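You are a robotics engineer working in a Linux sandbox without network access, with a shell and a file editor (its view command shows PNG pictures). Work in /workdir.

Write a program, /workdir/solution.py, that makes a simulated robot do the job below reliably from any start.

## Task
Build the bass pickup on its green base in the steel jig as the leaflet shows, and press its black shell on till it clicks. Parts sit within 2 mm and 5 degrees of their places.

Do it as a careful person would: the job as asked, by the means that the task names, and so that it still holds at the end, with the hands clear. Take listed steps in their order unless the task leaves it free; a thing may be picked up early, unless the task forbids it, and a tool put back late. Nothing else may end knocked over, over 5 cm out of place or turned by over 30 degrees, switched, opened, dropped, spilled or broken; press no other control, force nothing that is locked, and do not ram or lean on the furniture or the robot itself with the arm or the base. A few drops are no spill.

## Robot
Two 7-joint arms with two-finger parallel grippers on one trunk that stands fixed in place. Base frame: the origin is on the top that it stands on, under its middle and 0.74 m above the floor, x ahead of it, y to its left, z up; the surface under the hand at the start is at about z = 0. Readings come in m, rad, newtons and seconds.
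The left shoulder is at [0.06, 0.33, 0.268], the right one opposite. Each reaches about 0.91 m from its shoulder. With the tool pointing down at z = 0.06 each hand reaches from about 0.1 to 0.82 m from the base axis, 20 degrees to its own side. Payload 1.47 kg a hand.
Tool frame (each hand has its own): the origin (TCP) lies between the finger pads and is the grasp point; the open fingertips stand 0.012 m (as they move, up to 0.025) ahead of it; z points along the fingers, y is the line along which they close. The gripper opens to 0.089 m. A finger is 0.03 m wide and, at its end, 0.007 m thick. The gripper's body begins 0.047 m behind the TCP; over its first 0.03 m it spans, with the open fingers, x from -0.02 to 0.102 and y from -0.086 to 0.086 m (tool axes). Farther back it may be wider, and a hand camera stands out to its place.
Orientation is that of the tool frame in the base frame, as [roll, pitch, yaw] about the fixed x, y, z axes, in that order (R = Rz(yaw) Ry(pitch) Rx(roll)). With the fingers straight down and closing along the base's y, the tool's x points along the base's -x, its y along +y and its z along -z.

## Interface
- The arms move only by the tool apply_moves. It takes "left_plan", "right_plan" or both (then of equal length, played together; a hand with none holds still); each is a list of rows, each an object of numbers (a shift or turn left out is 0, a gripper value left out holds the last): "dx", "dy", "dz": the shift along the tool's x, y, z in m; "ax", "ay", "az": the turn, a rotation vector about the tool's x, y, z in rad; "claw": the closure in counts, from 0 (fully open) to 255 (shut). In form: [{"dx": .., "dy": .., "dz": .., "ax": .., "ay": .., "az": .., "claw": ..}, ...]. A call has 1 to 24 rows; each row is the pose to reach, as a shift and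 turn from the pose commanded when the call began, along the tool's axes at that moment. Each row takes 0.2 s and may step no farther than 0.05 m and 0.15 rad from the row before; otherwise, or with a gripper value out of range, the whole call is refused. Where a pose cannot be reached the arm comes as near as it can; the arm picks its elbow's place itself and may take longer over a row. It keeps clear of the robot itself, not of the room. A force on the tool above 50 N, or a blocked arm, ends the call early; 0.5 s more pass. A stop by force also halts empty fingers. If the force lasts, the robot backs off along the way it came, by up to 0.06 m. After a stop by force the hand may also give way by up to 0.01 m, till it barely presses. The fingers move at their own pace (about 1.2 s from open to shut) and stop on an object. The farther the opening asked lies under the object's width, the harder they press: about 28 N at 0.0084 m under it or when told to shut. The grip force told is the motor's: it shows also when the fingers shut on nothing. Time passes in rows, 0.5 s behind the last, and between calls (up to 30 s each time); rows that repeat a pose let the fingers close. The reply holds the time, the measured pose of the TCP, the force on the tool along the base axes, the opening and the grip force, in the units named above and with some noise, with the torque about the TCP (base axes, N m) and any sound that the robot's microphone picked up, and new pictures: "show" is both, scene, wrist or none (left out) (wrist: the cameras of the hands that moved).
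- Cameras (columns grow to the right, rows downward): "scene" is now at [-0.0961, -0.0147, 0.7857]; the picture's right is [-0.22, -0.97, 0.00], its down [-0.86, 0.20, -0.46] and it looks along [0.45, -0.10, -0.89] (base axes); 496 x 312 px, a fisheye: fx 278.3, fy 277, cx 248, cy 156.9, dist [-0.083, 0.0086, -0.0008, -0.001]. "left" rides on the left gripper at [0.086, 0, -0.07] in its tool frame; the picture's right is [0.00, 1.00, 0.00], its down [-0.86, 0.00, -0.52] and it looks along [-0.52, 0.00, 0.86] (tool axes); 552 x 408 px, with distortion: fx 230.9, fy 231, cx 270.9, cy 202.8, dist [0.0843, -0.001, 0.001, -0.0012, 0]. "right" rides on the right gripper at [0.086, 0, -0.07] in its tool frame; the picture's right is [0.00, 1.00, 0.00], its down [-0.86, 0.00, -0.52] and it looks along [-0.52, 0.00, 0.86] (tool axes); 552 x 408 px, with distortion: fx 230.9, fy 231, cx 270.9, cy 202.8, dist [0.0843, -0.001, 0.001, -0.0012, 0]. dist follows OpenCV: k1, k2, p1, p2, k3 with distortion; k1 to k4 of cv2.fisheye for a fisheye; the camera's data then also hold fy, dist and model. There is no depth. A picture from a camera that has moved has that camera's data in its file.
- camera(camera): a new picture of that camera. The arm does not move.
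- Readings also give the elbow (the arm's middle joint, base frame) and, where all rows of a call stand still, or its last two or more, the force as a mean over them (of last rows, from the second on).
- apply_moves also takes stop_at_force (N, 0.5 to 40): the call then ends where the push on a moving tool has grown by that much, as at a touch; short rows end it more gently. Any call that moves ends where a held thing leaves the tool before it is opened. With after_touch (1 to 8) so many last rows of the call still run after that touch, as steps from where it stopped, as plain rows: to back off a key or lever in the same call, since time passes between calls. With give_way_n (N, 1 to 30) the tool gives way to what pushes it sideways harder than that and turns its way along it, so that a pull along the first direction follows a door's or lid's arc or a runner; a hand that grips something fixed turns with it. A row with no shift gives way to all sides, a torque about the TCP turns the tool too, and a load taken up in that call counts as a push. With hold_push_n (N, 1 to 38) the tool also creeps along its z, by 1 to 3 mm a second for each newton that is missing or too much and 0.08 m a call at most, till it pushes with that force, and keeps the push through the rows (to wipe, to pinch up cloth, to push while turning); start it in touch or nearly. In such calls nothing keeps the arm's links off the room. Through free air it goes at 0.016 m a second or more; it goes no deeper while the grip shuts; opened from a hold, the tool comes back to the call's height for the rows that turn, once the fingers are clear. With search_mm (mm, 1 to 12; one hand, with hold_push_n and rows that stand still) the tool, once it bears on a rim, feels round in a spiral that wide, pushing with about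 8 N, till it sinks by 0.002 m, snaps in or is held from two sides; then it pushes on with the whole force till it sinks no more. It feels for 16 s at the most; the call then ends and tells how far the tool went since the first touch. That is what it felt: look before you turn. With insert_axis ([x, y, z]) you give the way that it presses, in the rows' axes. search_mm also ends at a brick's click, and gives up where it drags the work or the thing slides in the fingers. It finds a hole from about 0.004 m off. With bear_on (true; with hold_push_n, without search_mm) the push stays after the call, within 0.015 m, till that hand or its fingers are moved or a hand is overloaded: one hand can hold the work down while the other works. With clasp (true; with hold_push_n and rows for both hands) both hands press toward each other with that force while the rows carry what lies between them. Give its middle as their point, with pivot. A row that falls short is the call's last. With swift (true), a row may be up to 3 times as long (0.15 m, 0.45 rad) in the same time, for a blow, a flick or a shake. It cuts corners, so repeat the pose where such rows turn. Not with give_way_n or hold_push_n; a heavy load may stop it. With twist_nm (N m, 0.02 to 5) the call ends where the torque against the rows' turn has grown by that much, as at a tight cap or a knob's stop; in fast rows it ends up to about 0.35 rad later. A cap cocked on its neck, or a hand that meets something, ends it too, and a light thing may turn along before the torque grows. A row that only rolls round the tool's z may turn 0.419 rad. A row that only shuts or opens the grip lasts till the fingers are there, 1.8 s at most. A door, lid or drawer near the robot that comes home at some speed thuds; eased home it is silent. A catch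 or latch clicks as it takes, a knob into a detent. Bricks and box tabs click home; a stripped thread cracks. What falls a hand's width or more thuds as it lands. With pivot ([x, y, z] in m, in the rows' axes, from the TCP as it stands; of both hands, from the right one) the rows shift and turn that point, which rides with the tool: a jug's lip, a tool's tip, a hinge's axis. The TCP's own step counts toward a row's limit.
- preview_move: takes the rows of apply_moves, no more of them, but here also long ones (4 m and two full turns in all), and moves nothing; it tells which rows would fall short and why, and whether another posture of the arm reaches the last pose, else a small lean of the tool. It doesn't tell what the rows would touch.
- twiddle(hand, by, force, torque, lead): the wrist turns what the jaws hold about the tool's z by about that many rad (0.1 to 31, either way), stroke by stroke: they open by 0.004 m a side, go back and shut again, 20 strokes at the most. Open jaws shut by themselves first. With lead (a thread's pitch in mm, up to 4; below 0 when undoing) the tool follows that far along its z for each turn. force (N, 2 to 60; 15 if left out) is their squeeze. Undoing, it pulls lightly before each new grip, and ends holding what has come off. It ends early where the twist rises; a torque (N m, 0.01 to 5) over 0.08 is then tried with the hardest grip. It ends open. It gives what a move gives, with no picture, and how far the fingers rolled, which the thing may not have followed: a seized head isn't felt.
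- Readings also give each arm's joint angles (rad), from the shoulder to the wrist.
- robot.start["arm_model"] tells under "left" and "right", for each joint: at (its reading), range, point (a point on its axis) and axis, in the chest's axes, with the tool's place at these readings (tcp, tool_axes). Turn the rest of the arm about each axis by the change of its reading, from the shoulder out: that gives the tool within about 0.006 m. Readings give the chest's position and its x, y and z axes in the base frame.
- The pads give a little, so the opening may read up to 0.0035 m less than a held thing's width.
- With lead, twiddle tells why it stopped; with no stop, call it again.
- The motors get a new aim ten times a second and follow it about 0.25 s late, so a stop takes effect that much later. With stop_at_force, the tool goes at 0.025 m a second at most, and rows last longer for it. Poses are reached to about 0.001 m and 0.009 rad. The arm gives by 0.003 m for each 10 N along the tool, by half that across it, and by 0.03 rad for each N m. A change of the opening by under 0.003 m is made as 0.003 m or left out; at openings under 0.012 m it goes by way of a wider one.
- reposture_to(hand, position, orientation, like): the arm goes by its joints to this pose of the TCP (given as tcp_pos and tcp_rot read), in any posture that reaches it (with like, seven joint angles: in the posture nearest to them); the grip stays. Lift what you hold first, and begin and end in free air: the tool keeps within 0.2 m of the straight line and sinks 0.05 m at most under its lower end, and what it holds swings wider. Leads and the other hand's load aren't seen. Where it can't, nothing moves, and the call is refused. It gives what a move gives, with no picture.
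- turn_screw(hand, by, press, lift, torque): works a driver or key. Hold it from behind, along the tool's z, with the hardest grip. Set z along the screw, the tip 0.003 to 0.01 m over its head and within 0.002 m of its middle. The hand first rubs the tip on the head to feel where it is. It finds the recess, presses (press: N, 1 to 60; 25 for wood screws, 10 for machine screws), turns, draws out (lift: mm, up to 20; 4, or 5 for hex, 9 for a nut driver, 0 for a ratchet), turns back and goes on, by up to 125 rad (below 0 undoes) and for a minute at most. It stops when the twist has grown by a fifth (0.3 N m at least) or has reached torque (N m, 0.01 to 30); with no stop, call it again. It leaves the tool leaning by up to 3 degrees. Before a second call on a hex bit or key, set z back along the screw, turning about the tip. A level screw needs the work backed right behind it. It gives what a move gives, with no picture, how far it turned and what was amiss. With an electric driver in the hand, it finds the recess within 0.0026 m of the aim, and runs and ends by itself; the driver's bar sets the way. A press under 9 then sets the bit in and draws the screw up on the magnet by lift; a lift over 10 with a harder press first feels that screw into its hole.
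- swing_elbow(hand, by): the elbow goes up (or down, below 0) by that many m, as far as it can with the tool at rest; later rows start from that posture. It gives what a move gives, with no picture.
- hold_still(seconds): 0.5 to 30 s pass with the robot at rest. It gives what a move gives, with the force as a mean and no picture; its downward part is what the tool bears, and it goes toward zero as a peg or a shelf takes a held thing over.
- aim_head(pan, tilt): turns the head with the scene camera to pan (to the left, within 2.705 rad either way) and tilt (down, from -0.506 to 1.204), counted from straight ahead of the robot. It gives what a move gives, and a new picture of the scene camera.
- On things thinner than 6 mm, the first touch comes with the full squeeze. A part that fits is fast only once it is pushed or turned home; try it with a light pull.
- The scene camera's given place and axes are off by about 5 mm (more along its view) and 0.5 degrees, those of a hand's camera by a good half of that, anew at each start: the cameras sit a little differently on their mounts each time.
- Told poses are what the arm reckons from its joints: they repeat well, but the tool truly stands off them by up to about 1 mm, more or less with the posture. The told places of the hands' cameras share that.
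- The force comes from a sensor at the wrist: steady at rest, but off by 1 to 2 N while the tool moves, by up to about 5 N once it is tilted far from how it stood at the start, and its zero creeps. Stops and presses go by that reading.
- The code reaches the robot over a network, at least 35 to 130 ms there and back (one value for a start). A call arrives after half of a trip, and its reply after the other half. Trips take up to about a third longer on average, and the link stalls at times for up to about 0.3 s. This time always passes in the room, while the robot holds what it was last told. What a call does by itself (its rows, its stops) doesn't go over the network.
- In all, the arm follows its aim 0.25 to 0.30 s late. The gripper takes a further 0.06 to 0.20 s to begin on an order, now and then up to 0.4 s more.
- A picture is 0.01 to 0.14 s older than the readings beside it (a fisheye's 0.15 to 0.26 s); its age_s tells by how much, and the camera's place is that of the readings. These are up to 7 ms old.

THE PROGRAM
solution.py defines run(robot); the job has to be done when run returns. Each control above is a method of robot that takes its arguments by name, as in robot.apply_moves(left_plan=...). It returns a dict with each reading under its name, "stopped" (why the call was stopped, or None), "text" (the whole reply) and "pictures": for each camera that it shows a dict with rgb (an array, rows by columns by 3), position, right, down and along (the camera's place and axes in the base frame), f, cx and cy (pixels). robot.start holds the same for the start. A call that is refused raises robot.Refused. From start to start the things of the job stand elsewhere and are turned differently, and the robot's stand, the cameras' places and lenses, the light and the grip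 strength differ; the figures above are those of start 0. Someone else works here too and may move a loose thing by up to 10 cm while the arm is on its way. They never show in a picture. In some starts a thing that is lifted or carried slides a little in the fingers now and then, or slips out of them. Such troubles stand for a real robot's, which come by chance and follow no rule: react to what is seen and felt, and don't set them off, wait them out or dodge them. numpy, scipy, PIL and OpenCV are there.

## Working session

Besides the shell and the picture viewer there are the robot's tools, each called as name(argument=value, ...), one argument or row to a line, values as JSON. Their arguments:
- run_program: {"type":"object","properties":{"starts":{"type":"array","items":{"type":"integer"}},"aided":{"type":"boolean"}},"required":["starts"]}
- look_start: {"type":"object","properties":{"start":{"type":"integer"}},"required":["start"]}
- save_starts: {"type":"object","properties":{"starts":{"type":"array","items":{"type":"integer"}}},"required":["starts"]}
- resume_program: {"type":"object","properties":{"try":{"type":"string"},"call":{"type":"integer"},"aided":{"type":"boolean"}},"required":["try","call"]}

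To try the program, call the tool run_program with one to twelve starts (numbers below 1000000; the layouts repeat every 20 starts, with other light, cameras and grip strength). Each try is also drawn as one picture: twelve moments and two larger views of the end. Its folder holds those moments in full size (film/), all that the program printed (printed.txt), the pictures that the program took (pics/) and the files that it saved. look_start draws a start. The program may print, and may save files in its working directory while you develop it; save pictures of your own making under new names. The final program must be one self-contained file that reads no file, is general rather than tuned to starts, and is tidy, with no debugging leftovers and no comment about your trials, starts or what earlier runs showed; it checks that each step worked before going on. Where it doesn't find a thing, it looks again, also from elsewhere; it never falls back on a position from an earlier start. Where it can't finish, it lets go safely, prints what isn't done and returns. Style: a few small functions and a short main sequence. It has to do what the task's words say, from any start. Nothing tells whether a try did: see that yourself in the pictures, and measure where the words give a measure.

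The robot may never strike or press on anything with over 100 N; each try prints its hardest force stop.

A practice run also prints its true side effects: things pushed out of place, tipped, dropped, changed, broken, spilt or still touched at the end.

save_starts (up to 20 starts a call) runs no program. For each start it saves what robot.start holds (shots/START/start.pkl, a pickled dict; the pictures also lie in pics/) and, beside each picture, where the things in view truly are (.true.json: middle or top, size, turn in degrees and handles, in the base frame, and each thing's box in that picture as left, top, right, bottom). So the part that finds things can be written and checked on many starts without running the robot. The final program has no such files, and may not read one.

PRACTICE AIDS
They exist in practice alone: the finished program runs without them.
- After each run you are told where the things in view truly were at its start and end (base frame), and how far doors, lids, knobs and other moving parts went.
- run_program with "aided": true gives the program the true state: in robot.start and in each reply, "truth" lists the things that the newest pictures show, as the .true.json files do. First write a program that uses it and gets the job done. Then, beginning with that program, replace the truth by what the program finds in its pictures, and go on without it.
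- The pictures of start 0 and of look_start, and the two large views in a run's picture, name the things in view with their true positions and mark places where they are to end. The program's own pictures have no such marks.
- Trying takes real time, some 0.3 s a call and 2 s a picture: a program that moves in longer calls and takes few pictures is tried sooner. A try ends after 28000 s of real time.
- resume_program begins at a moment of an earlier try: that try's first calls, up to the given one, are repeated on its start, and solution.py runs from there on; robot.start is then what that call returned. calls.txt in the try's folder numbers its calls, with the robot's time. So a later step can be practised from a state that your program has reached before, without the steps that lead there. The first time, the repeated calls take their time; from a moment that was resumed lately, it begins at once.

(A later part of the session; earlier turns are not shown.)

View /workdir/tmp/scenes0.png

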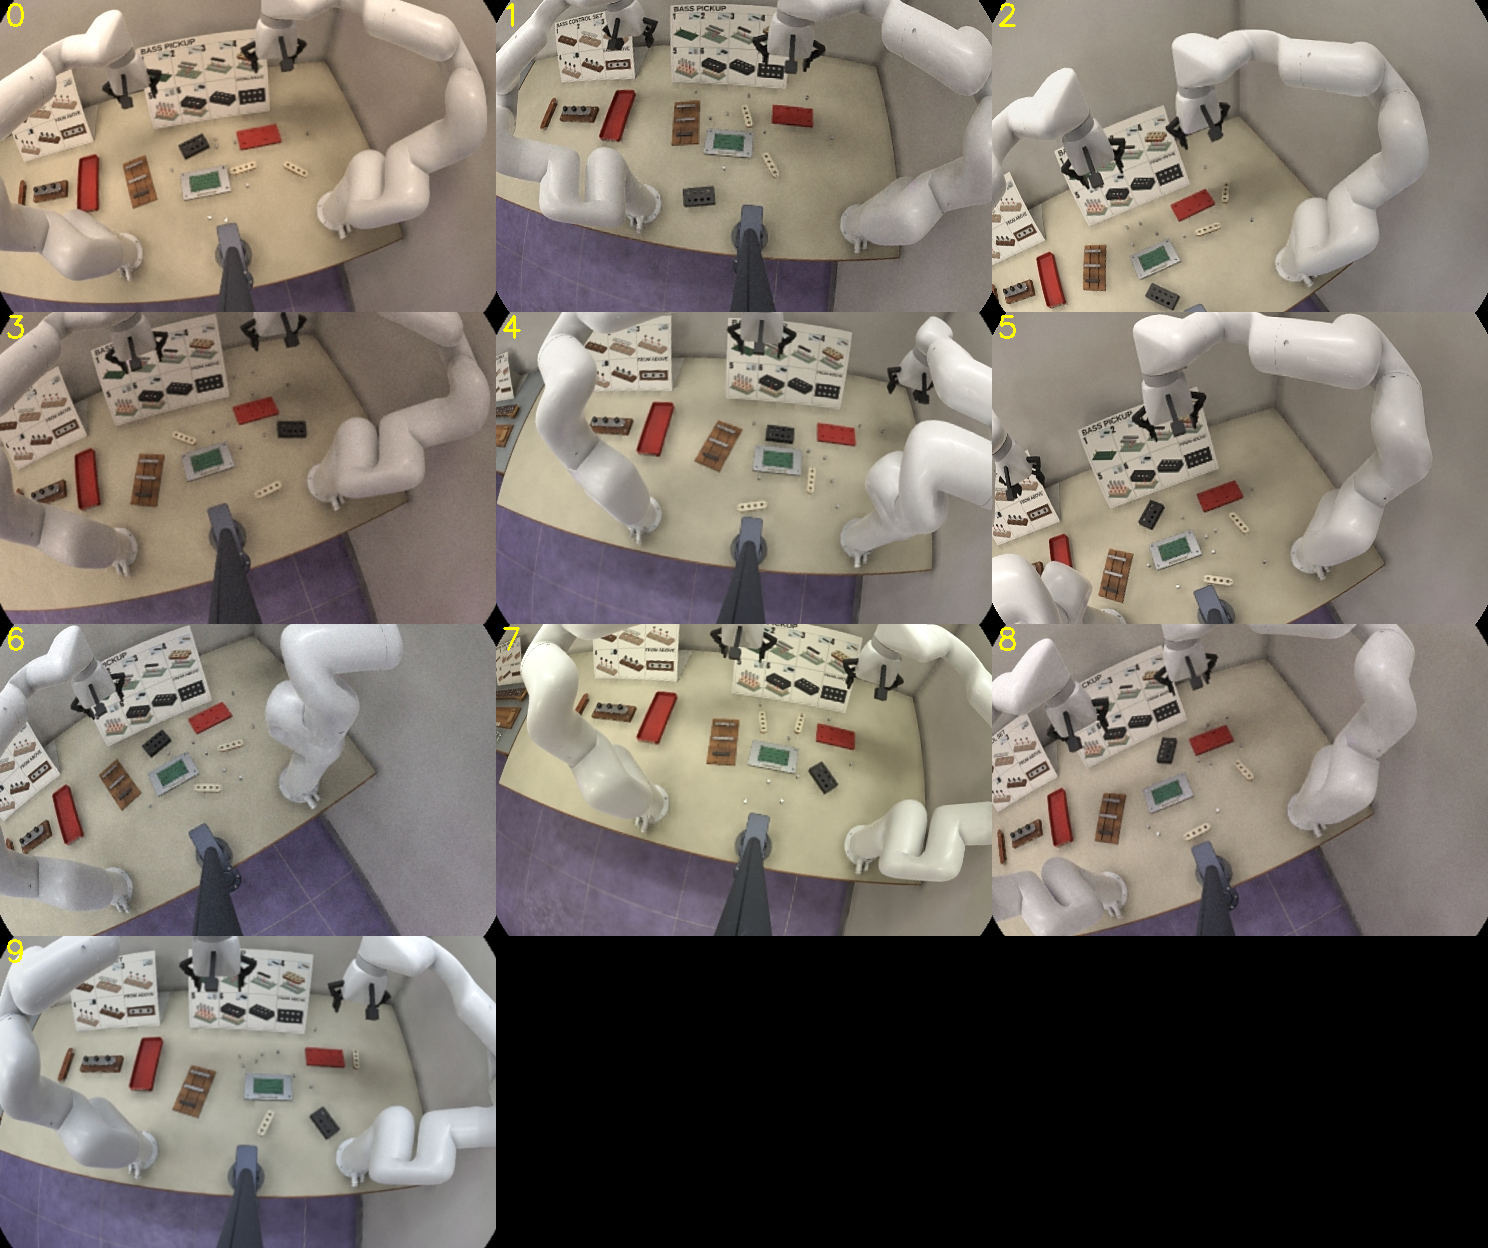

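```bash
cd /workdir; python3 -c "
import pickle, cv2, numpy as np, json
for s in range(20):
    t=json.load(open(f'shots/{s}/pics/000_scene.true.json'))
    by={}
    for x in t['things']:
        by.setdefault(x['name'],[]).append((x['centre'][0],x['centre'][1],x['yaw'],x['tilt']) if x['name']!='pole piece' else (x['centre'][0],x['centre'][1]))
    print(s)
    for k in ['pickup base','ribbed board','ferrite bar','keeper bar','pickup coil','pickup shell','pole piece','leaflet','pole stand']:
        print('   ',k,by.pop(k,None))
    print('    other',list(by))
"
```

```text
0
    pickup base [(0.241, 0.04, -90.0, 0)]
    ribbed board [(0.293, 0.259, -79.0, 0)]
    ferrite bar [(0.239, 0.249, -79.0, 0)]
    keeper bar [(0.293, 0.259, -79.0, 0), (0.347, 0.269, -79.0, 0)]
    pickup coil [(0.263, -0.085, 97.0, 0), (0.223, -0.245, 47.0, 0)]
    pickup shell [(0.374, 0.057, 108.0, 0)]
    pole piece [(0.361, -0.078), (0.358, -0.017), (0.305, 0.14), (0.387, -0.016), (0.343, -0.327)]
    leaflet [(0.571, -0.02, -93.0, 0)]
    pole stand [(0.366, -0.16, -90.0, 0)]
    other ['scrap tray']
1
    pickup base [(0.291, 0.09, -90.0, 0)]
    ribbed board [(0.358, 0.244, -81.0, 0)]
    ferrite bar [(0.303, 0.236, -81.0, 0)]
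    keeper bar [(0.358, 0.244, -81.0, 0), (0.412, 0.253, -81.0, 0)]
    pickup coil [(0.229, -0.044, 31.0, 0), (0.396, 0.043, -161.0, 0)]
    pickup shell [(0.106, 0.156, 102.0, 0)]
    pole piece [(0.485, 0.234), (0.346, -0.244), (0.498, -0.161), (0.377, 0.163), (0.481, 0.044), (0.342, -0.019), (0.398, 0.108)]
    leaflet None
    pole stand [(0.416, -0.11, -90.0, 0)]
    other []
2
    pickup base [(0.291, 0.04, -90.0, 0)]
    ribbed board None
    ferrite bar [(0.301, 0.276, -111.0, 0)]
    keeper bar [(0.353, 0.256, -111.0, 0), (0.404, 0.237, -111.0, 0)]
    pickup coil [(0.402, -0.282, 146.0, 0), (0.305, -0.161, 83.0, 0)]
    pickup shell [(0.164, 0.071, 38.0, 0)]
    pole piece [(0.372, -0.005), (0.371, 0.089), (0.541, -0.275), (0.263, -0.301), (0.435, 0.034), (0.442, 0.084), (0.32, -0.083)]
    leaflet [(0.605, 0.015, -92.0, 0)]
    pole stand [(0.416, -0.16, -90.0, 0)]
    other []
3
    pickup base None
    ribbed board None
    ferrite bar [(0.195, 0.208, -112.0, 0)]
    keeper bar [(0.246, 0.188, -112.0, 0), (0.298, 0.167, -112.0, 0)]
    pickup coil [(0.096, -0.152, -82.0, 0), (0.342, 0.04, -132.0, 0)]
    pickup shell [(0.259, -0.294, -108.0, 0)]
    pole piece [(0.269, -0.205), (0.34, -0.106), (0.334, -0.056), (0.252, -0.121), (0.528, -0.186), (0.434, -0.223), (0.435, -0.356), (0.531, -0.258)]
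    leaflet [(0.563, 0.057, -95.0, 0)]
    pole stand [(0.366, -0.21, -90.0, 0)]
    other []
4
    pickup base [(0.291, -0.06, -90.0, 0)]
    ribbed board [(0.327, 0.132, -108.0, 0)]
    ferrite bar [(0.274, 0.149, -108.0, 0)]
    keeper bar [(0.327, 0.132, -108.0, 0), (0.379, 0.115, -108.0, 0)]
    pickup coil [(0.234, -0.168, -4.0, 0), (0.132, 0.004, -76.0, 0)]
    pickup shell [(0.385, -0.061, -91.0, 0)]
    pole piece [(0.466, -0.355), (0.459, -0.452), (0.336, -0.159), (0.419, 0.027), (0.317, -0.214)]
    leaflet [(0.623, -0.069, -89.0, 0)]
    pole stand [(0.416, -0.26, -90.0, 0)]
    other []
5
    pickup base [(0.241, 0.04, -90.0, 0)]
    ribbed board None
    ferrite bar [(0.176, 0.283, -119.0, 0)]
    keeper bar [(0.224, 0.256, -119.0, 0), (0.272, 0.229, -119.0, 0)]
    pickup coil [(0.102, -0.046, 59.0, 0), (0.249, -0.177, 15.0, 0)]
    pickup shell [(0.385, 0.076, 136.0, 0)]
    pole piece [(0.253, -0.1), (0.338, -0.019), (0.346, -0.266), (0.244, -0.067)]
    leaflet [(0.567, 0.012, -89.0, 0)]
    pole stand [(0.366, -0.16, -90.0, 0)]
    other ['scrap tray', 'dome knob', 'knurled nut']
6
    pickup base [(0.291, -0.01, -90.0, 0)]
    ribbed board [(0.363, 0.173, -78.0, 0)]
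    ferrite bar [(0.309, 0.161, -78.0, 0)]
    keeper bar [(0.363, 0.173, -78.0, 0), (0.417, 0.184, -78.0, 0)]
    pickup coil [(0.279, -0.215, 77.0, 0), (0.189, -0.084, -122.0, 0)]
    pickup shell [(0.421, -0.006, 103.0, 0)]
    pole piece [(0.357, -0.117), (0.364, -0.027), (0.467, -0.33)]
    leaflet [(0.599, -0.053, -96.0, 0)]
    pole stand [(0.416, -0.21, -90.0, 0)]
    other ['scrap tray']
7
    pickup base [(0.291, -0.01, -90.0, 0)]
    ribbed board [(0.316, 0.158, -82.0, 0)]
    ferrite bar [(0.262, 0.15, -82.0, 0)]
    keeper bar [(0.316, 0.158, -82.0, 0), (0.371, 0.165, -82.0, 0)]
    pickup coil [(0.438, -0.078, -7.0, 0), (0.413, 0.046, 14.0, 0)]
    pickup shell [(0.251, -0.174, 42.0, 0)]
    pole piece [(0.482, -0.181), (0.483, 0.067), (0.367, -0.049), (0.322, -0.268)]
    leaflet [(0.619, -0.031, -88.0, 0)]
    pole stand [(0.416, -0.21, -90.0, 0)]
    other ['scrap tray']
8
    pickup base [(0.291, 0.04, -90.0, 0)]
    ribbed board [(0.29, 0.254, -117.0, 0)]
    ferrite bar [(0.241, 0.278, -117.0, 0)]
    keeper bar [(0.29, 0.254, -117.0, 0), (0.339, 0.229, -117.0, 0)]
    pickup coil [(0.136, -0.002, -85.0, 0), (0.264, -0.21, -165.0, 0)]
    pickup shell [(0.439, -0.006, -30.0, 0)]
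    pole piece [(0.207, 0.133), (0.356, -0.092), (0.331, -0.126), (0.352, -0.243), (0.481, -0.172), (0.486, -0.247)]
    leaflet [(0.62, 0.103, -87.0, 0)]
    pole stand [(0.416, -0.16, -90.0, 0)]
    other []
9
    pickup base None
    ribbed board None
    ferrite bar [(0.219, 0.189, -105.0, 0)]
    keeper bar [(0.273, 0.175, -105.0, 0), (0.326, 0.161, -105.0, 0)]
    pickup coil [(0.17, -0.053, -24.0, 0), (0.418, -0.379, -6.0, 0)]
    pickup shell [(0.172, -0.235, 34.0, 0)]
    pole piece [(0.403, 0.035), (0.297, -0.2), (0.427, -0.094), (0.415, -0.039), (0.537, -0.236), (0.337, -0.146), (0.385, -0.019), (0.366, 0.022)]
    leaflet [(0.618, 0.014, -92.0, 0)]
    pole stand [(0.416, -0.26, -90.0, 0)]
    other []
10
    pickup base [(0.291, 0.04, -90.0, 0)]
    ribbed board [(0.346, 0.231, -73.0, 0)]
    ferrite bar [(0.294, 0.215, -73.0, 0)]
    keeper bar [(0.346, 0.231, -73.0, 0), (0.399, 0.247, -73.0, 0)]
    pickup coil [(0.409, 0.021, 157.0, 0), (0.163, -0.08, -91.0, 0)]
    pickup shell [(0.163, 0.03, 106.0, 0)]
    pole piece [(0.508, -0.222), (0.304, -0.07), (0.478, -0.211), (0.373, -0.042), (0.514, -0.177)]
    leaflet [(0.601, 0.083, -99.0, 0)]
    pole stand [(0.416, -0.16, -90.0, 0)]
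    other ['scrap tray']
11
    pickup base [(0.291, -0.01, -90.0, 0)]
    ribbed board [(0.322, 0.145, -100.0, 0)]
    ferrite bar [(0.268, 0.154, -100.0, 0)]
    keeper bar [(0.322, 0.145, -100.0, 0), (0.376, 0.135, -100.0, 0)]
    pickup coil [(0.169, -0.055, -4.0, 0), (0.288, -0.202, -68.0, 0)]
    pickup shell [(0.385, 0.292, 175.0, 0)]
    pole piece [(0.357, -0.031), (0.314, -0.34), (0.471, -0.032), (0.308, -0.28), (0.354, -0.186)]
    leaflet [(0.616, -0.068, -88.0, 0)]
    pole stand [(0.416, -0.21, -90.0, 0)]
    other ['scrap tray']
12
    pickup base [(0.291, 0.04, -90.0, 0)]
    ribbed board [(0.25, 0.271, -111.0, 0)]
    ferrite bar [(0.198, 0.291, -111.0, 0)]
    keeper bar [(0.25, 0.271, -111.0, 0), (0.301, 0.252, -111.0, 0)]
    pickup coil [(0.206, -0.126, -122.0, 0), (0.157, -0.276, 8.0, 0)]
    pickup shell [(0.45, 0.006, 152.0, 0)]
    pole piece [(0.317, 0.155), (0.354, 0.019), (0.309, -0.294), (0.341, -0.234)]
    leaflet [(0.628, -0.05, -89.0, 0)]
    pole stand [(0.416, -0.16, -90.0, 0)]
    other ['scrap tray']
13
    pickup base [(0.241, -0.01, -90.0, 0)]
    ribbed board [(0.222, 0.221, -106.0, 0)]
    ferrite bar [(0.169, 0.236, -106.0, 0)]
    keeper bar [(0.222, 0.221, -106.0, 0), (0.275, 0.206, -106.0, 0)]
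    pickup coil [(0.109, -0.01, -5.0, 0), (0.325, -0.092, -170.0, 0)]
    pickup shell [(0.399, 0.037, -99.0, 0)]
    pole piece [(0.293, -0.265), (0.343, 0.033), (0.359, 0.178), (0.27, -0.151)]
    leaflet [(0.564, -0.013, -85.0, 0)]
    pole stand [(0.366, -0.21, -90.0, 0)]
    other ['scrap tray', 'dome knob']
14
    pickup base [(0.291, 0.04, -90.0, 0)]
    ribbed board [(0.378, 0.246, -68.0, 0)]
    ferrite bar [(0.327, 0.225, -68.0, 0)]
    keeper bar [(0.378, 0.246, -68.0, 0), (0.429, 0.266, -68.0, 0)]
    pickup coil [(0.163, 0.082, 1.0, 0), (0.181, 0.152, -152.0, 0)]
    pickup shell [(0.169, -0.056, 70.0, 0)]
    pole piece [(0.359, -0.089), (0.446, 0.044), (0.398, 0.149), (0.39, -0.024), (0.292, -0.246)]
    leaflet [(0.621, 0.054, -90.0, 0)]
    pole stand [(0.416, -0.16, -90.0, 0)]
    other ['scrap tray']
15
    pickup base None
    ribbed board None
    ferrite bar [(0.231, 0.186, -95.0, 0)]
    keeper bar [(0.285, 0.181, -95.0, 0), (0.34, 0.175, -95.0, 0)]
    pickup coil [(0.211, -0.182, 87.0, 0), (0.394, -0.361, 163.0, 0)]
    pickup shell [(0.116, -0.009, -96.0, 0)]
    pole piece [(0.37, 0.019), (0.324, -0.099), (0.422, 0.06), (0.321, -0.318), (0.379, -0.069), (0.274, -0.28), (0.333, -0.019), (0.41, -0.07)]
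    leaflet [(0.561, 0.026, -96.0, 0)]
    pole stand [(0.366, -0.21, -90.0, 0)]
    other []
16
    pickup base [(0.291, 0.04, -90.0, 0)]
    ribbed board [(0.265, 0.275, -72.0, 0)]
    ferrite bar [(0.213, 0.258, -72.0, 0)]
    keeper bar [(0.265, 0.275, -72.0, 0), (0.317, 0.292, -72.0, 0)]
    pickup coil [(0.165, -0.049, 124.0, 0), (0.274, -0.132, -73.0, 0)]
    pickup shell [(0.459, -0.001, 76.0, 0)]
    pole piece [(0.231, -0.089), (0.476, -0.073), (0.398, 0.014), (0.306, 0.149), (0.268, 0.15), (0.23, -0.182)]
    leaflet [(0.619, -0.029, -87.0, 0)]
    pole stand [(0.416, -0.16, -90.0, 0)]
    other []
17
    pickup base [(0.291, 0.04, -90.0, 0)]
    ribbed board [(0.28, 0.245, -106.0, 0)]
    ferrite bar [(0.227, 0.26, -106.0, 0)]
    keeper bar [(0.28, 0.245, -106.0, 0), (0.333, 0.23, -106.0, 0)]
    pickup coil [(0.516, -0.213, 4.0, 0), (0.139, -0.206, -163.0, 0)]
    pickup shell [(0.477, -0.298, 159.0, 0)]
    pole piece [(0.386, 0.127), (0.292, -0.09), (0.325, -0.189), (0.423, 0.077)]
    leaflet [(0.574, 0.036, -90.0, 0)]
    pole stand [(0.416, -0.16, -90.0, 0)]
    other []
18
    pickup base [(0.291, -0.01, -90.0, 0)]
    ribbed board [(0.343, 0.206, -121.0, 0)]
    ferrite bar [(0.296, 0.235, -121.0, 0)]
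    keeper bar [(0.343, 0.206, -121.0, 0), (0.39, 0.178, -121.0, 0)]
    pickup coil [(0.367, -0.34, 138.0, 0), (0.341, -0.202, -106.0, 0)]
    pickup shell [(0.421, 0.018, 28.0, 0)]
    pole piece [(0.286, -0.206), (0.496, -0.209), (0.272, -0.15), (0.416, -0.057), (0.49, -0.182), (0.412, -0.086)]
    leaflet [(0.618, 0.025, -92.0, 0)]
    pole stand [(0.416, -0.21, -90.0, 0)]
    other []
19
    pickup base [(0.191, -0.01, -90.0, 0)]
    ribbed board [(0.151, 0.161, -86.0, 0)]
    ferrite bar [(0.096, 0.157, -86.0, 0)]
    keeper bar [(0.151, 0.161, -86.0, 0), (0.205, 0.164, -86.0, 0)]
    pickup coil [(0.205, -0.288, -161.0, 0), (0.093, 0.048, -61.0, 0)]
    pickup shell [(0.33, 0.124, 29.0, 0)]
    pole piece [(0.381, -0.146), (0.386, -0.335), (0.378, -0.039)]
    leaflet [(0.53, -0.042, -90.0, 0)]
    pole stand [(0.316, -0.21, -90.0, 0)]
    other []
```

View /workdir/tmp/scenes1.png

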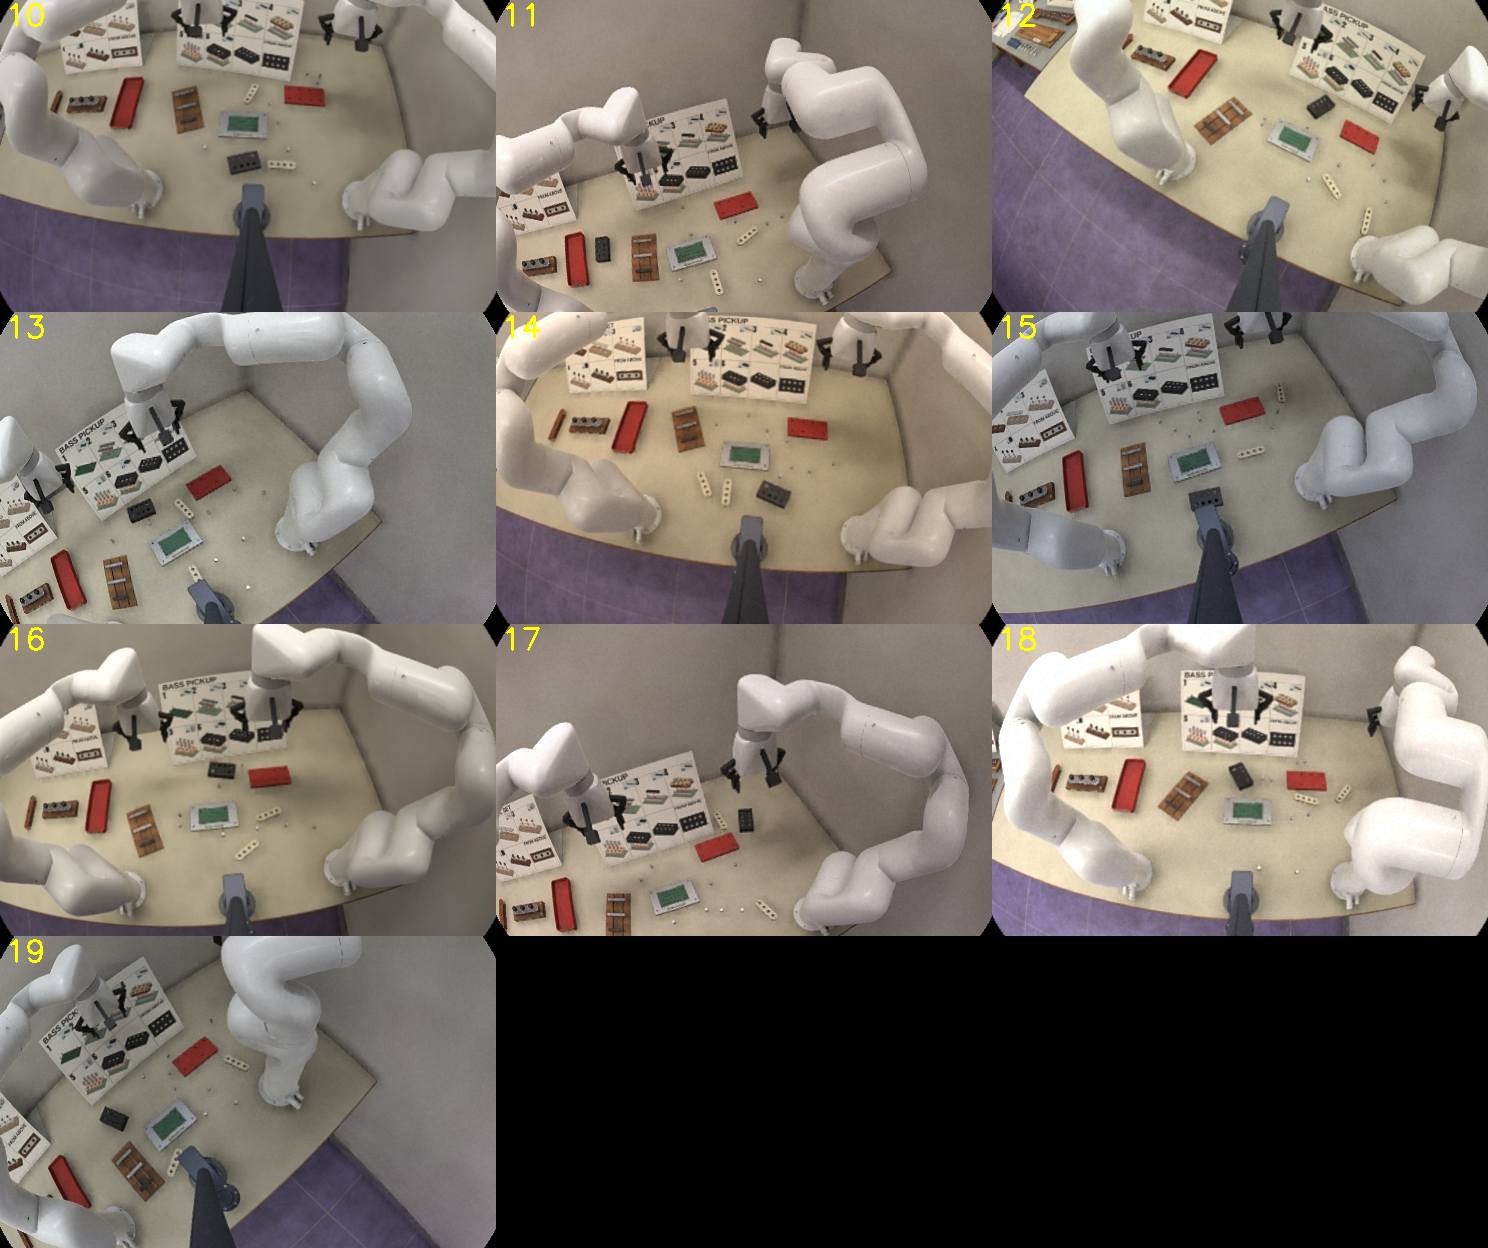

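```bash
cd /workdir; mkdir -p dev; cat > dev/base.py <<'EOF'
import numpy as np, cv2, pickle
from scipy.spatial.transform import Rotation as Rot

def down(yaw, lean=0.0):
    """Tool pointing down; yaw = heading of the tool's x axis; lean about tool y."""
    return (Rot.from_euler('z', yaw) * Rot.from_euler('x', np.pi) * Rot.from_euler('y', lean)).as_matrix()

class Rig:
    def __init__(s, robot):
        s.r = robot; s.last = robot.start
    def pose(s, h):
        return np.array(s.last[h+'_tcp_pos']), Rot.from_euler('xyz', s.last[h+'_tcp_rot']).as_matrix()
    def rows(s, h, p, R, step=0.04, turn=0.12):
        p0, R0 = s.pose(h)
        d = R0.T @ (np.array(p) - p0)
        a = Rot.from_matrix(R0.T @ R).as_rotvec()
        n = int(max(1, np.ceil(np.linalg.norm(d)/step), np.ceil(np.linalg.norm(a)/turn)))
        return [dict(zip(('dx','dy','dz','ax','ay','az'), map(float, np.r_[d, a]*(i+1)/n))) for i in range(n)]
    def go(s, h, p, R, claw=None, step=0.04, **kw):
        while True:
            rows = s.rows(h, p, R, step)
            done = len(rows) <= 24
            rows = rows[:24]
            if claw is not None:
                for r in rows: r['claw'] = claw
            s.last = s.r.apply_moves(**{h+'_plan': rows}, **kw)
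            if done or s.last['stopped']: break
        q, Q = s.pose(h)
        print(h, 'go', np.round(p,4), 'err', np.round((q-p)*1000,1), np.round(np.degrees(Rot.from_matrix(Q@R.T).as_rotvec()),2), 'F', s.last[h+'_ft_force'], 'w', s.last[h+'_width'], s.last['stopped'])
        return s.last
    def pic(s, cam):
        s.last = s.r.camera(camera=cam)
        return s.last['pictures'][cam]
EOF
cat > dev/ex1.py <<'EOF'
def run(robot):
    g = Rig(robot)
    print(robot.start['truth'])
    # leaflet
    g.go('right', [0.33,-0.30,0.25], down(np.pi))
    for y in (0.10, 0.0, -0.10):
        g.go('left', [0.44,y,0.20], down(np.pi, -0.35))
        g.pic('left')
        g.go('left', [0.47,y,0.27], down(np.pi, -0.5))
        g.pic('left')
    print(g.last['text'])
    # jig
    g.go('left', [0.28,0.04,0.15], down(np.pi)); g.pic('left')
    g.go('left', [0.28,0.04,0.07], down(np.pi)); g.pic('left')
    g.go('left', [0.241,0.04,0.07], down(np.pi)); g.pic('left')
    g.go('left', [0.28,0.04,0.07], down(np.pi,0.54)); g.pic('left')
    g.go('left', [0.374,0.057,0.07], down(np.pi)); g.pic('left')
    g.go('left', [0.293,0.259,0.12], down(np.pi)); g.pic('left')
    g.go('left', [0.293,0.259,0.06], down(np.pi)); g.pic('left')
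    g.go('left', [0.33,0.30,0.25], down(np.pi))
    g.go('right', [0.263,-0.085,0.05], down(np.pi)); g.pic('right')
    g.go('right', [0.361,-0.078,0.05], down(np.pi)); g.pic('right')
    g.go('right', [0.3,-0.15,0.2], down(np.pi)); g.pic('right')
    r = robot.aim_head(pan=0.0, tilt=1.2); print(r['text'])
EOF
cat dev/base.py dev/ex1.py > solution.py
```

```text
(no output)
```

run_program(
  starts=[0],
  aided=true,
)

```text
start 0: the program crashed; ended at 3 s after 3 calls; force stops 0; side effects: none; picture: runs/002_start0/film.png
truly, at the start (base frame, m): ferrite bar middle [0.239, 0.249, 0.018], turned -79.0 degrees; keeper bar middle [0.293, 0.259, 0.018], turned -79.0 degrees; keeper bar middle [0.347, 0.269, 0.018], turned -79.0 degrees; pickup coil middle [0.263, -0.085, 0.006], turned 97.0 degrees; pickup coil middle [0.223, -0.245, 0.006], turned 47.0 degrees; pole piece middle [0.361, -0.078, 0.008], turned -6.0 degrees; pole piece middle [0.358, -0.017, 0.008], turned 5.0 degrees; pole piece middle [0.305, 0.14, 0.008], turned 64.0 degrees; pole piece middle [0.387, -0.016, 0.008], turned 164.0 degrees; pole piece middle [0.343, -0.327, 0.008], turned 2.0 degrees; pickup shell middle [0.374, 0.057, 0.011], turned 108.0 degrees; pole stand middle [0.366, -0.16, 0.006], turned -90.0 degrees; leaflet middle [0.571, -0.02, 0.133], turned -93.0 degrees; ribbed board middle [0.293, 0.259, 0.007], turned -79.0 degrees; pickup base middle [0.241, 0.04, 0.023], turned -90.0 degrees; scrap tray middle [0.316, 0.46, 0.014], turned -90.0 degrees
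truly, at the end (base frame, m): ferrite bar middle [0.239, 0.249, 0.018], turned -79.0 degrees; keeper bar middle [0.293, 0.259, 0.018], turned -79.0 degrees; keeper bar middle [0.347, 0.269, 0.018], turned -79.0 degrees; pickup coil middle [0.263, -0.085, 0.006], turned 97.0 degrees; pickup coil middle [0.223, -0.245, 0.006], turned 47.0 degrees; pole piece middle [0.361, -0.078, 0.008], turned -6.0 degrees; pole piece middle [0.358, -0.017, 0.008], turned 5.0 degrees; pole piece middle [0.387, -0.016, 0.008], turned 164.0 degrees; pole piece middle [0.343, -0.327, 0.008], turned 2.0 degrees; pickup shell middle [0.374, 0.057, 0.011], turned 108.0 degrees; leaflet middle [0.571, -0.02, 0.133], turned -93.0 degrees; pickup base middle [0.241, 0.04, 0.023], turned -90.0 degrees; pole stand middle [0.366, -0.16, 0.006], turned -90.0 degrees; ribbed board middle [0.293, 0.259, 0.007], turned -79.0 degrees; scrap tray middle [0.316, 0.46, 0.014], turned -90.0 degrees
0, 'foot_top_z': [0.0, 0.017]}, {'name': 'pole piece', 'centre': [0.358, -0.017, 0.008], 'size': [0.01, 0.01, 0.016], 'yaw': 5.0, 'tilt': 0, 'foot_top_z': [0.0, 0.017]}, {'name': 'pole piece', 'centre': [0.305, 0.14, 0.008], 'size': [0.01, 0.01, 0.016], 'yaw': 64.0, 'tilt': 0, 'foot_top_z': [0.0, 0.017]}, {'name': 'pole piece', 'centre': [0.387, -0.016, 0.008], 'size': [0.01, 0.01, 0.016], 'yaw': 164.0, 'tilt': 0, 'foot_top_z': [0.0, 0.017]}, {'name': 'pole piece', 'centre': [0.343, -0.327, 0.008], 'size': [0.01, 0.01, 0.016], 'yaw': 2.0, 'tilt': 0, 'foot_top_z': [0.0, 0.017]}, {'name': 'pickup shell', 'centre': [0.374, 0.057, 0.011], 'size': [0.092, 0.052, 0.022], 'yaw': 108.0, 'tilt': 0, 'foot_top_z': [0.0, 0.022]}, {'name': 'pole stand', 'centre': [0.366, -0.16, 0.006], 'size': [0.14, 0.072, 0.011], 'yaw':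 -90.0, 'tilt': 0, 'foot_top_z': [0.0, 0.011]}, {'name': 'leaflet', 'centre': [0.571, -0.02, 0.133], 'size': [0.42, 0.193, 0.265], 'yaw': -93.0, 'tilt': 0, 'foot_top_z': [0.0, 0.265]}, {'name': 'ribbed board', 'centre': [0.293, 0.259, 0.007], 'size': [0.09, 0.17, 0.014], 'yaw': -79.0, 'tilt': 0, 'foot_top_z': [0.0, 0.014]}, {'name': 'pickup base', 'centre': [0.241, 0.04, 0.023], 'size': [0.092, 0.052, 0.022], 'yaw': -90.0, 'tilt': 0, 'foot_top_z': [0.012, 0.034]}, {'name': 'scrap tray', 'centre': [0.316, 0.46, 0.014], 'size': [0.085, 0.21, 0.028], 'yaw': -90.0, 'tilt': 0, 'foot_top_z': [0.0, 0.028]}]
right go [ 0.33 -0.3   0.25] err [73.6 84.5 27.4] [-0.61 -0.    0.32] F [-0.1, -0.1, -0.1] w 0.0889 stopped in row 3 (right hand): the arm was blocked (forearm on something outside); the commanded pose is now the measured one
left go [0.44 0.1  0.2 ] err [ 0.6 -0.7  0.7] [0.09 0.17 0.24] F [0.3, 0.6, 0.3] w 0.0889 None
Traceback (most recent call last):
  File "solution.py", line 42, in run
    g.go('left', [0.47,y,0.27], down(np.pi, -0.5))
    ~~~~^^^^^^^^^^^^^^^^^^^^^^^^^^^^^^^^^^^^^^^^^^
  File "solution.py", line 21, in go
    rows = s.rows(h, p, R, step)
  File "solution.py", line 14, in rows
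    p0, R0 = s.pose(h)
             ~~~~~~^^^
  File "solution.py", line 12, in pose
    return np.array(s.last[h+'_tcp_pos']), Rot.from_euler('xyz', s.last[h+'_tcp_rot']).as_matrix()
                    ~~~~~~^^^^^^^^^^^^^^
KeyError: 'left_tcp_pos'
```

View /workdir/runs/002_start0/film.png

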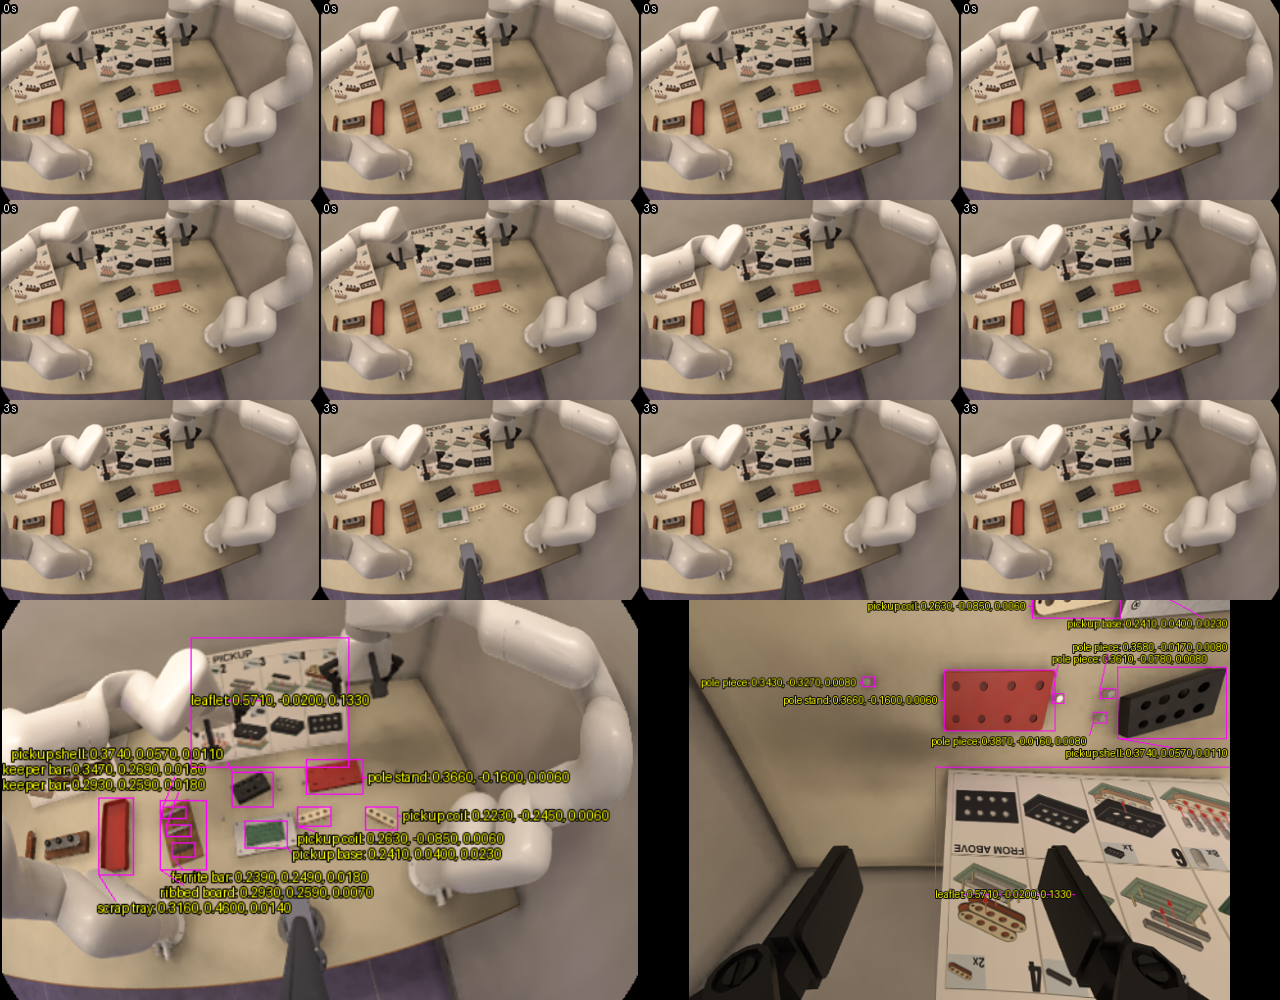

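```bash
cd /workdir; ls -R runs/002_start0; cat runs/002_start0/calls.txt
```

```text
runs/002_start0:
calls.txt
film
film.png
pics
printed.txt
solution.py

runs/002_start0/film:
00_0s.png
01_0s.png
02_0s.png
03_0s.png
04_0s.png
05_0s.png
06_3s.png
07_3s.png
08_3s.png
09_3s.png
10_3s.png
11_3s.png

runs/002_start0/pics:
000_left.json
000_left.png
000_right.json
000_right.png
000_scene.json
000_scene.png
003_left.json
003_left.png
1 1.8 s apply_moves
2 3.0 s apply_moves
3 3.1 s camera
```

```bash
cd /workdir; python3 - <<'EOF'
s=open('dev/base.py').read()
s=s.replace("""        s.last = s.r.camera(camera=cam)
        return s.last['pictures'][cam]""","""        return s.r.camera(camera=cam)['pictures'][cam]""")
s=s.replace("'w', s.last[h+'_width'],","'w', s.last[h+'_width'], 'q', s.last[h+'_joint angles'], 'el', s.last[h+'_elbow'],")
open('dev/base.py','w').write(s)
EOF
cat > dev/ex1.py <<'EOF'
def run(robot):
    g = Rig(robot)
    for y in (0.10, 0.0):
        g.go('left', [0.44,y,0.20], down(np.pi, -0.35))
        g.pic('left')
        g.go('left', [0.47,y,0.27], down(np.pi, -0.5))
        g.pic('left')
    print(g.last['text'])
    # jig
    g.go('left', [0.28,0.04,0.15], down(np.pi)); g.pic('left')
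    g.go('left', [0.28,0.04,0.07], down(np.pi)); g.pic('left')
    g.go('left', [0.241,0.04,0.07], down(np.pi)); g.pic('left')
    g.go('left', [0.28,0.04,0.07], down(np.pi,0.54)); g.pic('left')
    g.go('left', [0.374,0.057,0.07], down(np.pi)); g.pic('left')
    g.go('left', [0.293,0.259,0.12], down(np.pi)); g.pic('left')
    g.go('left', [0.293,0.259,0.06], down(np.pi)); g.pic('left')
    g.go('left', [0.293,0.259,0.12], down(np.pi))
    g.go('left', [0.263,-0.085,0.12], down(np.pi))
    g.go('left', [0.263,-0.085,0.05], down(np.pi)); g.pic('left')
    g.go('left', [0.3,0.14,0.12], down(np.pi))
    g.go('left', [0.305,0.14,0.05], down(np.pi)); g.pic('left')
    g.go('left', [0.3,0.25,0.25], down(np.pi))
    r = robot.aim_head(pan=0.0, tilt=1.2); print(r['text'])
    r = robot.aim_head(pan=0.0, tilt=0.8); print(r['text'])
EOF
cat dev/base.py dev/ex1.py > solution.py
```

```text
(no output)
```

run_program(
  starts=[0],
)

```text
start 0: the program ran to its end; ended at 30 s after 32 calls; force stops 0; side effects: none; picture: runs/003_start0/film.png
truly, at the start (base frame, m): ferrite bar middle [0.239, 0.249, 0.018], turned -79.0 degrees; keeper bar middle [0.293, 0.259, 0.018], turned -79.0 degrees; keeper bar middle [0.347, 0.269, 0.018], turned -79.0 degrees; pickup coil middle [0.263, -0.085, 0.006], turned 97.0 degrees; pickup coil middle [0.223, -0.245, 0.006], turned 47.0 degrees; pole piece middle [0.361, -0.078, 0.008], turned -6.0 degrees; pole piece middle [0.358, -0.017, 0.008], turned 5.0 degrees; pole piece middle [0.305, 0.14, 0.008], turned 64.0 degrees; pole piece middle [0.387, -0.016, 0.008], turned 164.0 degrees; pole piece middle [0.343, -0.327, 0.008], turned 2.0 degrees; pickup shell middle [0.374, 0.057, 0.011], turned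 108.0 degrees; pole stand middle [0.366, -0.16, 0.006], turned -90.0 degrees; leaflet middle [0.571, -0.02, 0.133], turned -93.0 degrees; ribbed board middle [0.293, 0.259, 0.007], turned -79.0 degrees; pickup base middle [0.241, 0.04, 0.023], turned -90.0 degrees; scrap tray middle [0.316, 0.46, 0.014], turned -90.0 degrees
truly, at the end (base frame, m): ferrite bar middle [0.239, 0.249, 0.018], turned -79.0 degrees; keeper bar middle [0.293, 0.259, 0.018], turned -79.0 degrees; keeper bar middle [0.347, 0.269, 0.018], turned -79.0 degrees; pickup coil middle [0.263, -0.085, 0.006], turned 97.0 degrees; pickup coil middle [0.223, -0.245, 0.006], turned 47.0 degrees; pole piece middle [0.361, -0.078, 0.008], turned -6.0 degrees; pole piece middle [0.358, -0.017, 0.008], turned 5.0 degrees; pole piece middle [0.305, 0.14, 0.008], turned 64.0 degrees; pole piece middle [0.387, -0.016, 0.008], turned 164.0 degrees; pole piece middle [0.343, -0.327, 0.008], turned 2.0 degrees; pickup shell middle [0.374, 0.057, 0.011], turned 108.0 degrees; ribbed board middle [0.293, 0.259, 0.007], turned -79.0 degrees; pole stand middle [0.366, -0.16, 0.006], turned -90.0 degrees; leaflet middle [0.571, -0.02, 0.133], turned -93.0 degrees; pickup base middle [0.241, 0.04, 0.023], turned -90.0 degrees; scrap tray middle [0.316, 0.46, 0.014], turned -90.0 degrees
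.4  -0.21] F [-0.1, 0.1, -0.1] w 0.0889 q [0.559, -0.712, -0.304, 2.955, -0.257, 0.885, -2.658] el [-0.0619, 0.4252, 0.5231] None
left go [ 0.263 -0.085  0.12 ] err [-0.4  1.3 -0.3] [ 0.09 -0.   -0.09] F [0.1, 0.1, 0.2] w 0.0889 q [0.991, 0.122, 0.126, 2.231, -0.023, 0.794, -2.011] el [0.102, 0.2531, 0.5531] None
left go [ 0.263 -0.085  0.05 ] err [-0.6 -0.6  0.1] [ 0.21  0.11 -0.09] F [0.2, 0.1, 0.1] w 0.0889 q [0.988, 0.278, 0.127, 2.265, -0.061, 0.607, -1.981] el [0.1259, 0.2179, 0.5361] None
left go [0.3  0.14 0.12] err [-0.7 -0.5 -1.1] [-0.09 -0.11  0.32] F [-0.1, 0.3, 0.1] w 0.0889 q [0.728, -0.394, -0.058, 2.77, -0.031, 0.763, -2.44] el [0.0139, 0.375, 0.5589] None
left go [0.305 0.14  0.05 ] err [-0.2  0.3 -0.5] [-0.09  0.23 -0.21] F [0.1, 0.3, 0.0] w 0.0889 q [0.733, -0.148, -0.082, 2.815, -0.017, 0.478, -2.478] el [0.0689, 0.3279, 0.566] None
left go [0.3  0.25 0.25] err [-0.3  0.   0.1] [-0.09 -0.06  0.21] F [-0.1, 0.3, 0.0] w 0.0889 q [0.578, -0.824, -0.197, 2.632, -0.148, 1.323, -2.66] el [-0.0848, 0.4372, 0.505] None
t: 28.8
left_tcp_pos: [0.2999, 0.2497, 0.2503]
left_tcp_rot: [-3.141, 0.0, -3.138]
left_ft_force: [-0.1, 0.4, 0.1]
left_torque: [-0.06, -0.01, 0.0]
left_width: 0.0889
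left_grip_force: 0.1
left_joint angles: [0.579, -0.819, -0.197, 2.628, -0.148, 1.326, -2.658]
left_elbow: [-0.084, 0.436, 0.5061]
right_tcp_pos: [0.417, -0.2013, 0.2823]
right_tcp_rot: [3.141, 0.002, -3.14]
right_ft_force: [-0.1, 0.0, 0.0]
right_torque: [-0.01, -0.02, 0.0]
right_width: 0.0889
right_grip_force: 0.0
right_joint angles: [1.115, -0.433, -0.648, 2.213, -0.267, 1.292, -2.557]
right_elbow: [0.0512, -0.4199, 0.552]
chest position: [0.0001, 0.0001, 0.2679]
chest axes: [[1.0, 0.0, 0.0], [0.0, 1.0, 0.0], [0.0, 0.0, 1.0]]
head pan, tilt: [0.0, 1.201]
t: 30.2
left_tcp_pos: [0.2999, 0.2497, 0.2503]
left_tcp_rot: [-3.141, 0.0, -3.138]
left_ft_force: [0.0, 0.4, 0.2]
left_torque: [-0.07, 0.0, 0.0]
left_width: 0.0889
left_grip_force: 0.0
left_joint angles: [0.579, -0.819, -0.197, 2.628, -0.148, 1.326, -2.658]
left_elbow: [-0.084, 0.436, 0.5061]
right_tcp_pos: [0.417, -0.2013, 0.2823]
right_tcp_rot: [3.141, 0.002, -3.14]
right_ft_force: [0.0, 0.0, -0.3]
right_torque: [-0.01, 0.0, 0.0]
right_width: 0.0889
right_grip_force: 0.1
right_joint angles: [1.115, -0.433, -0.648, 2.213, -0.267, 1.292, -2.557]
right_elbow: [0.0512, -0.4199, 0.552]
chest position: [0.0001, 0.0001, 0.2679]
chest axes: [[1.0, 0.0, 0.0], [0.0, 1.0, 0.0], [0.0, 0.0, 1.0]]
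head pan, tilt: [0.0, 0.801]
```

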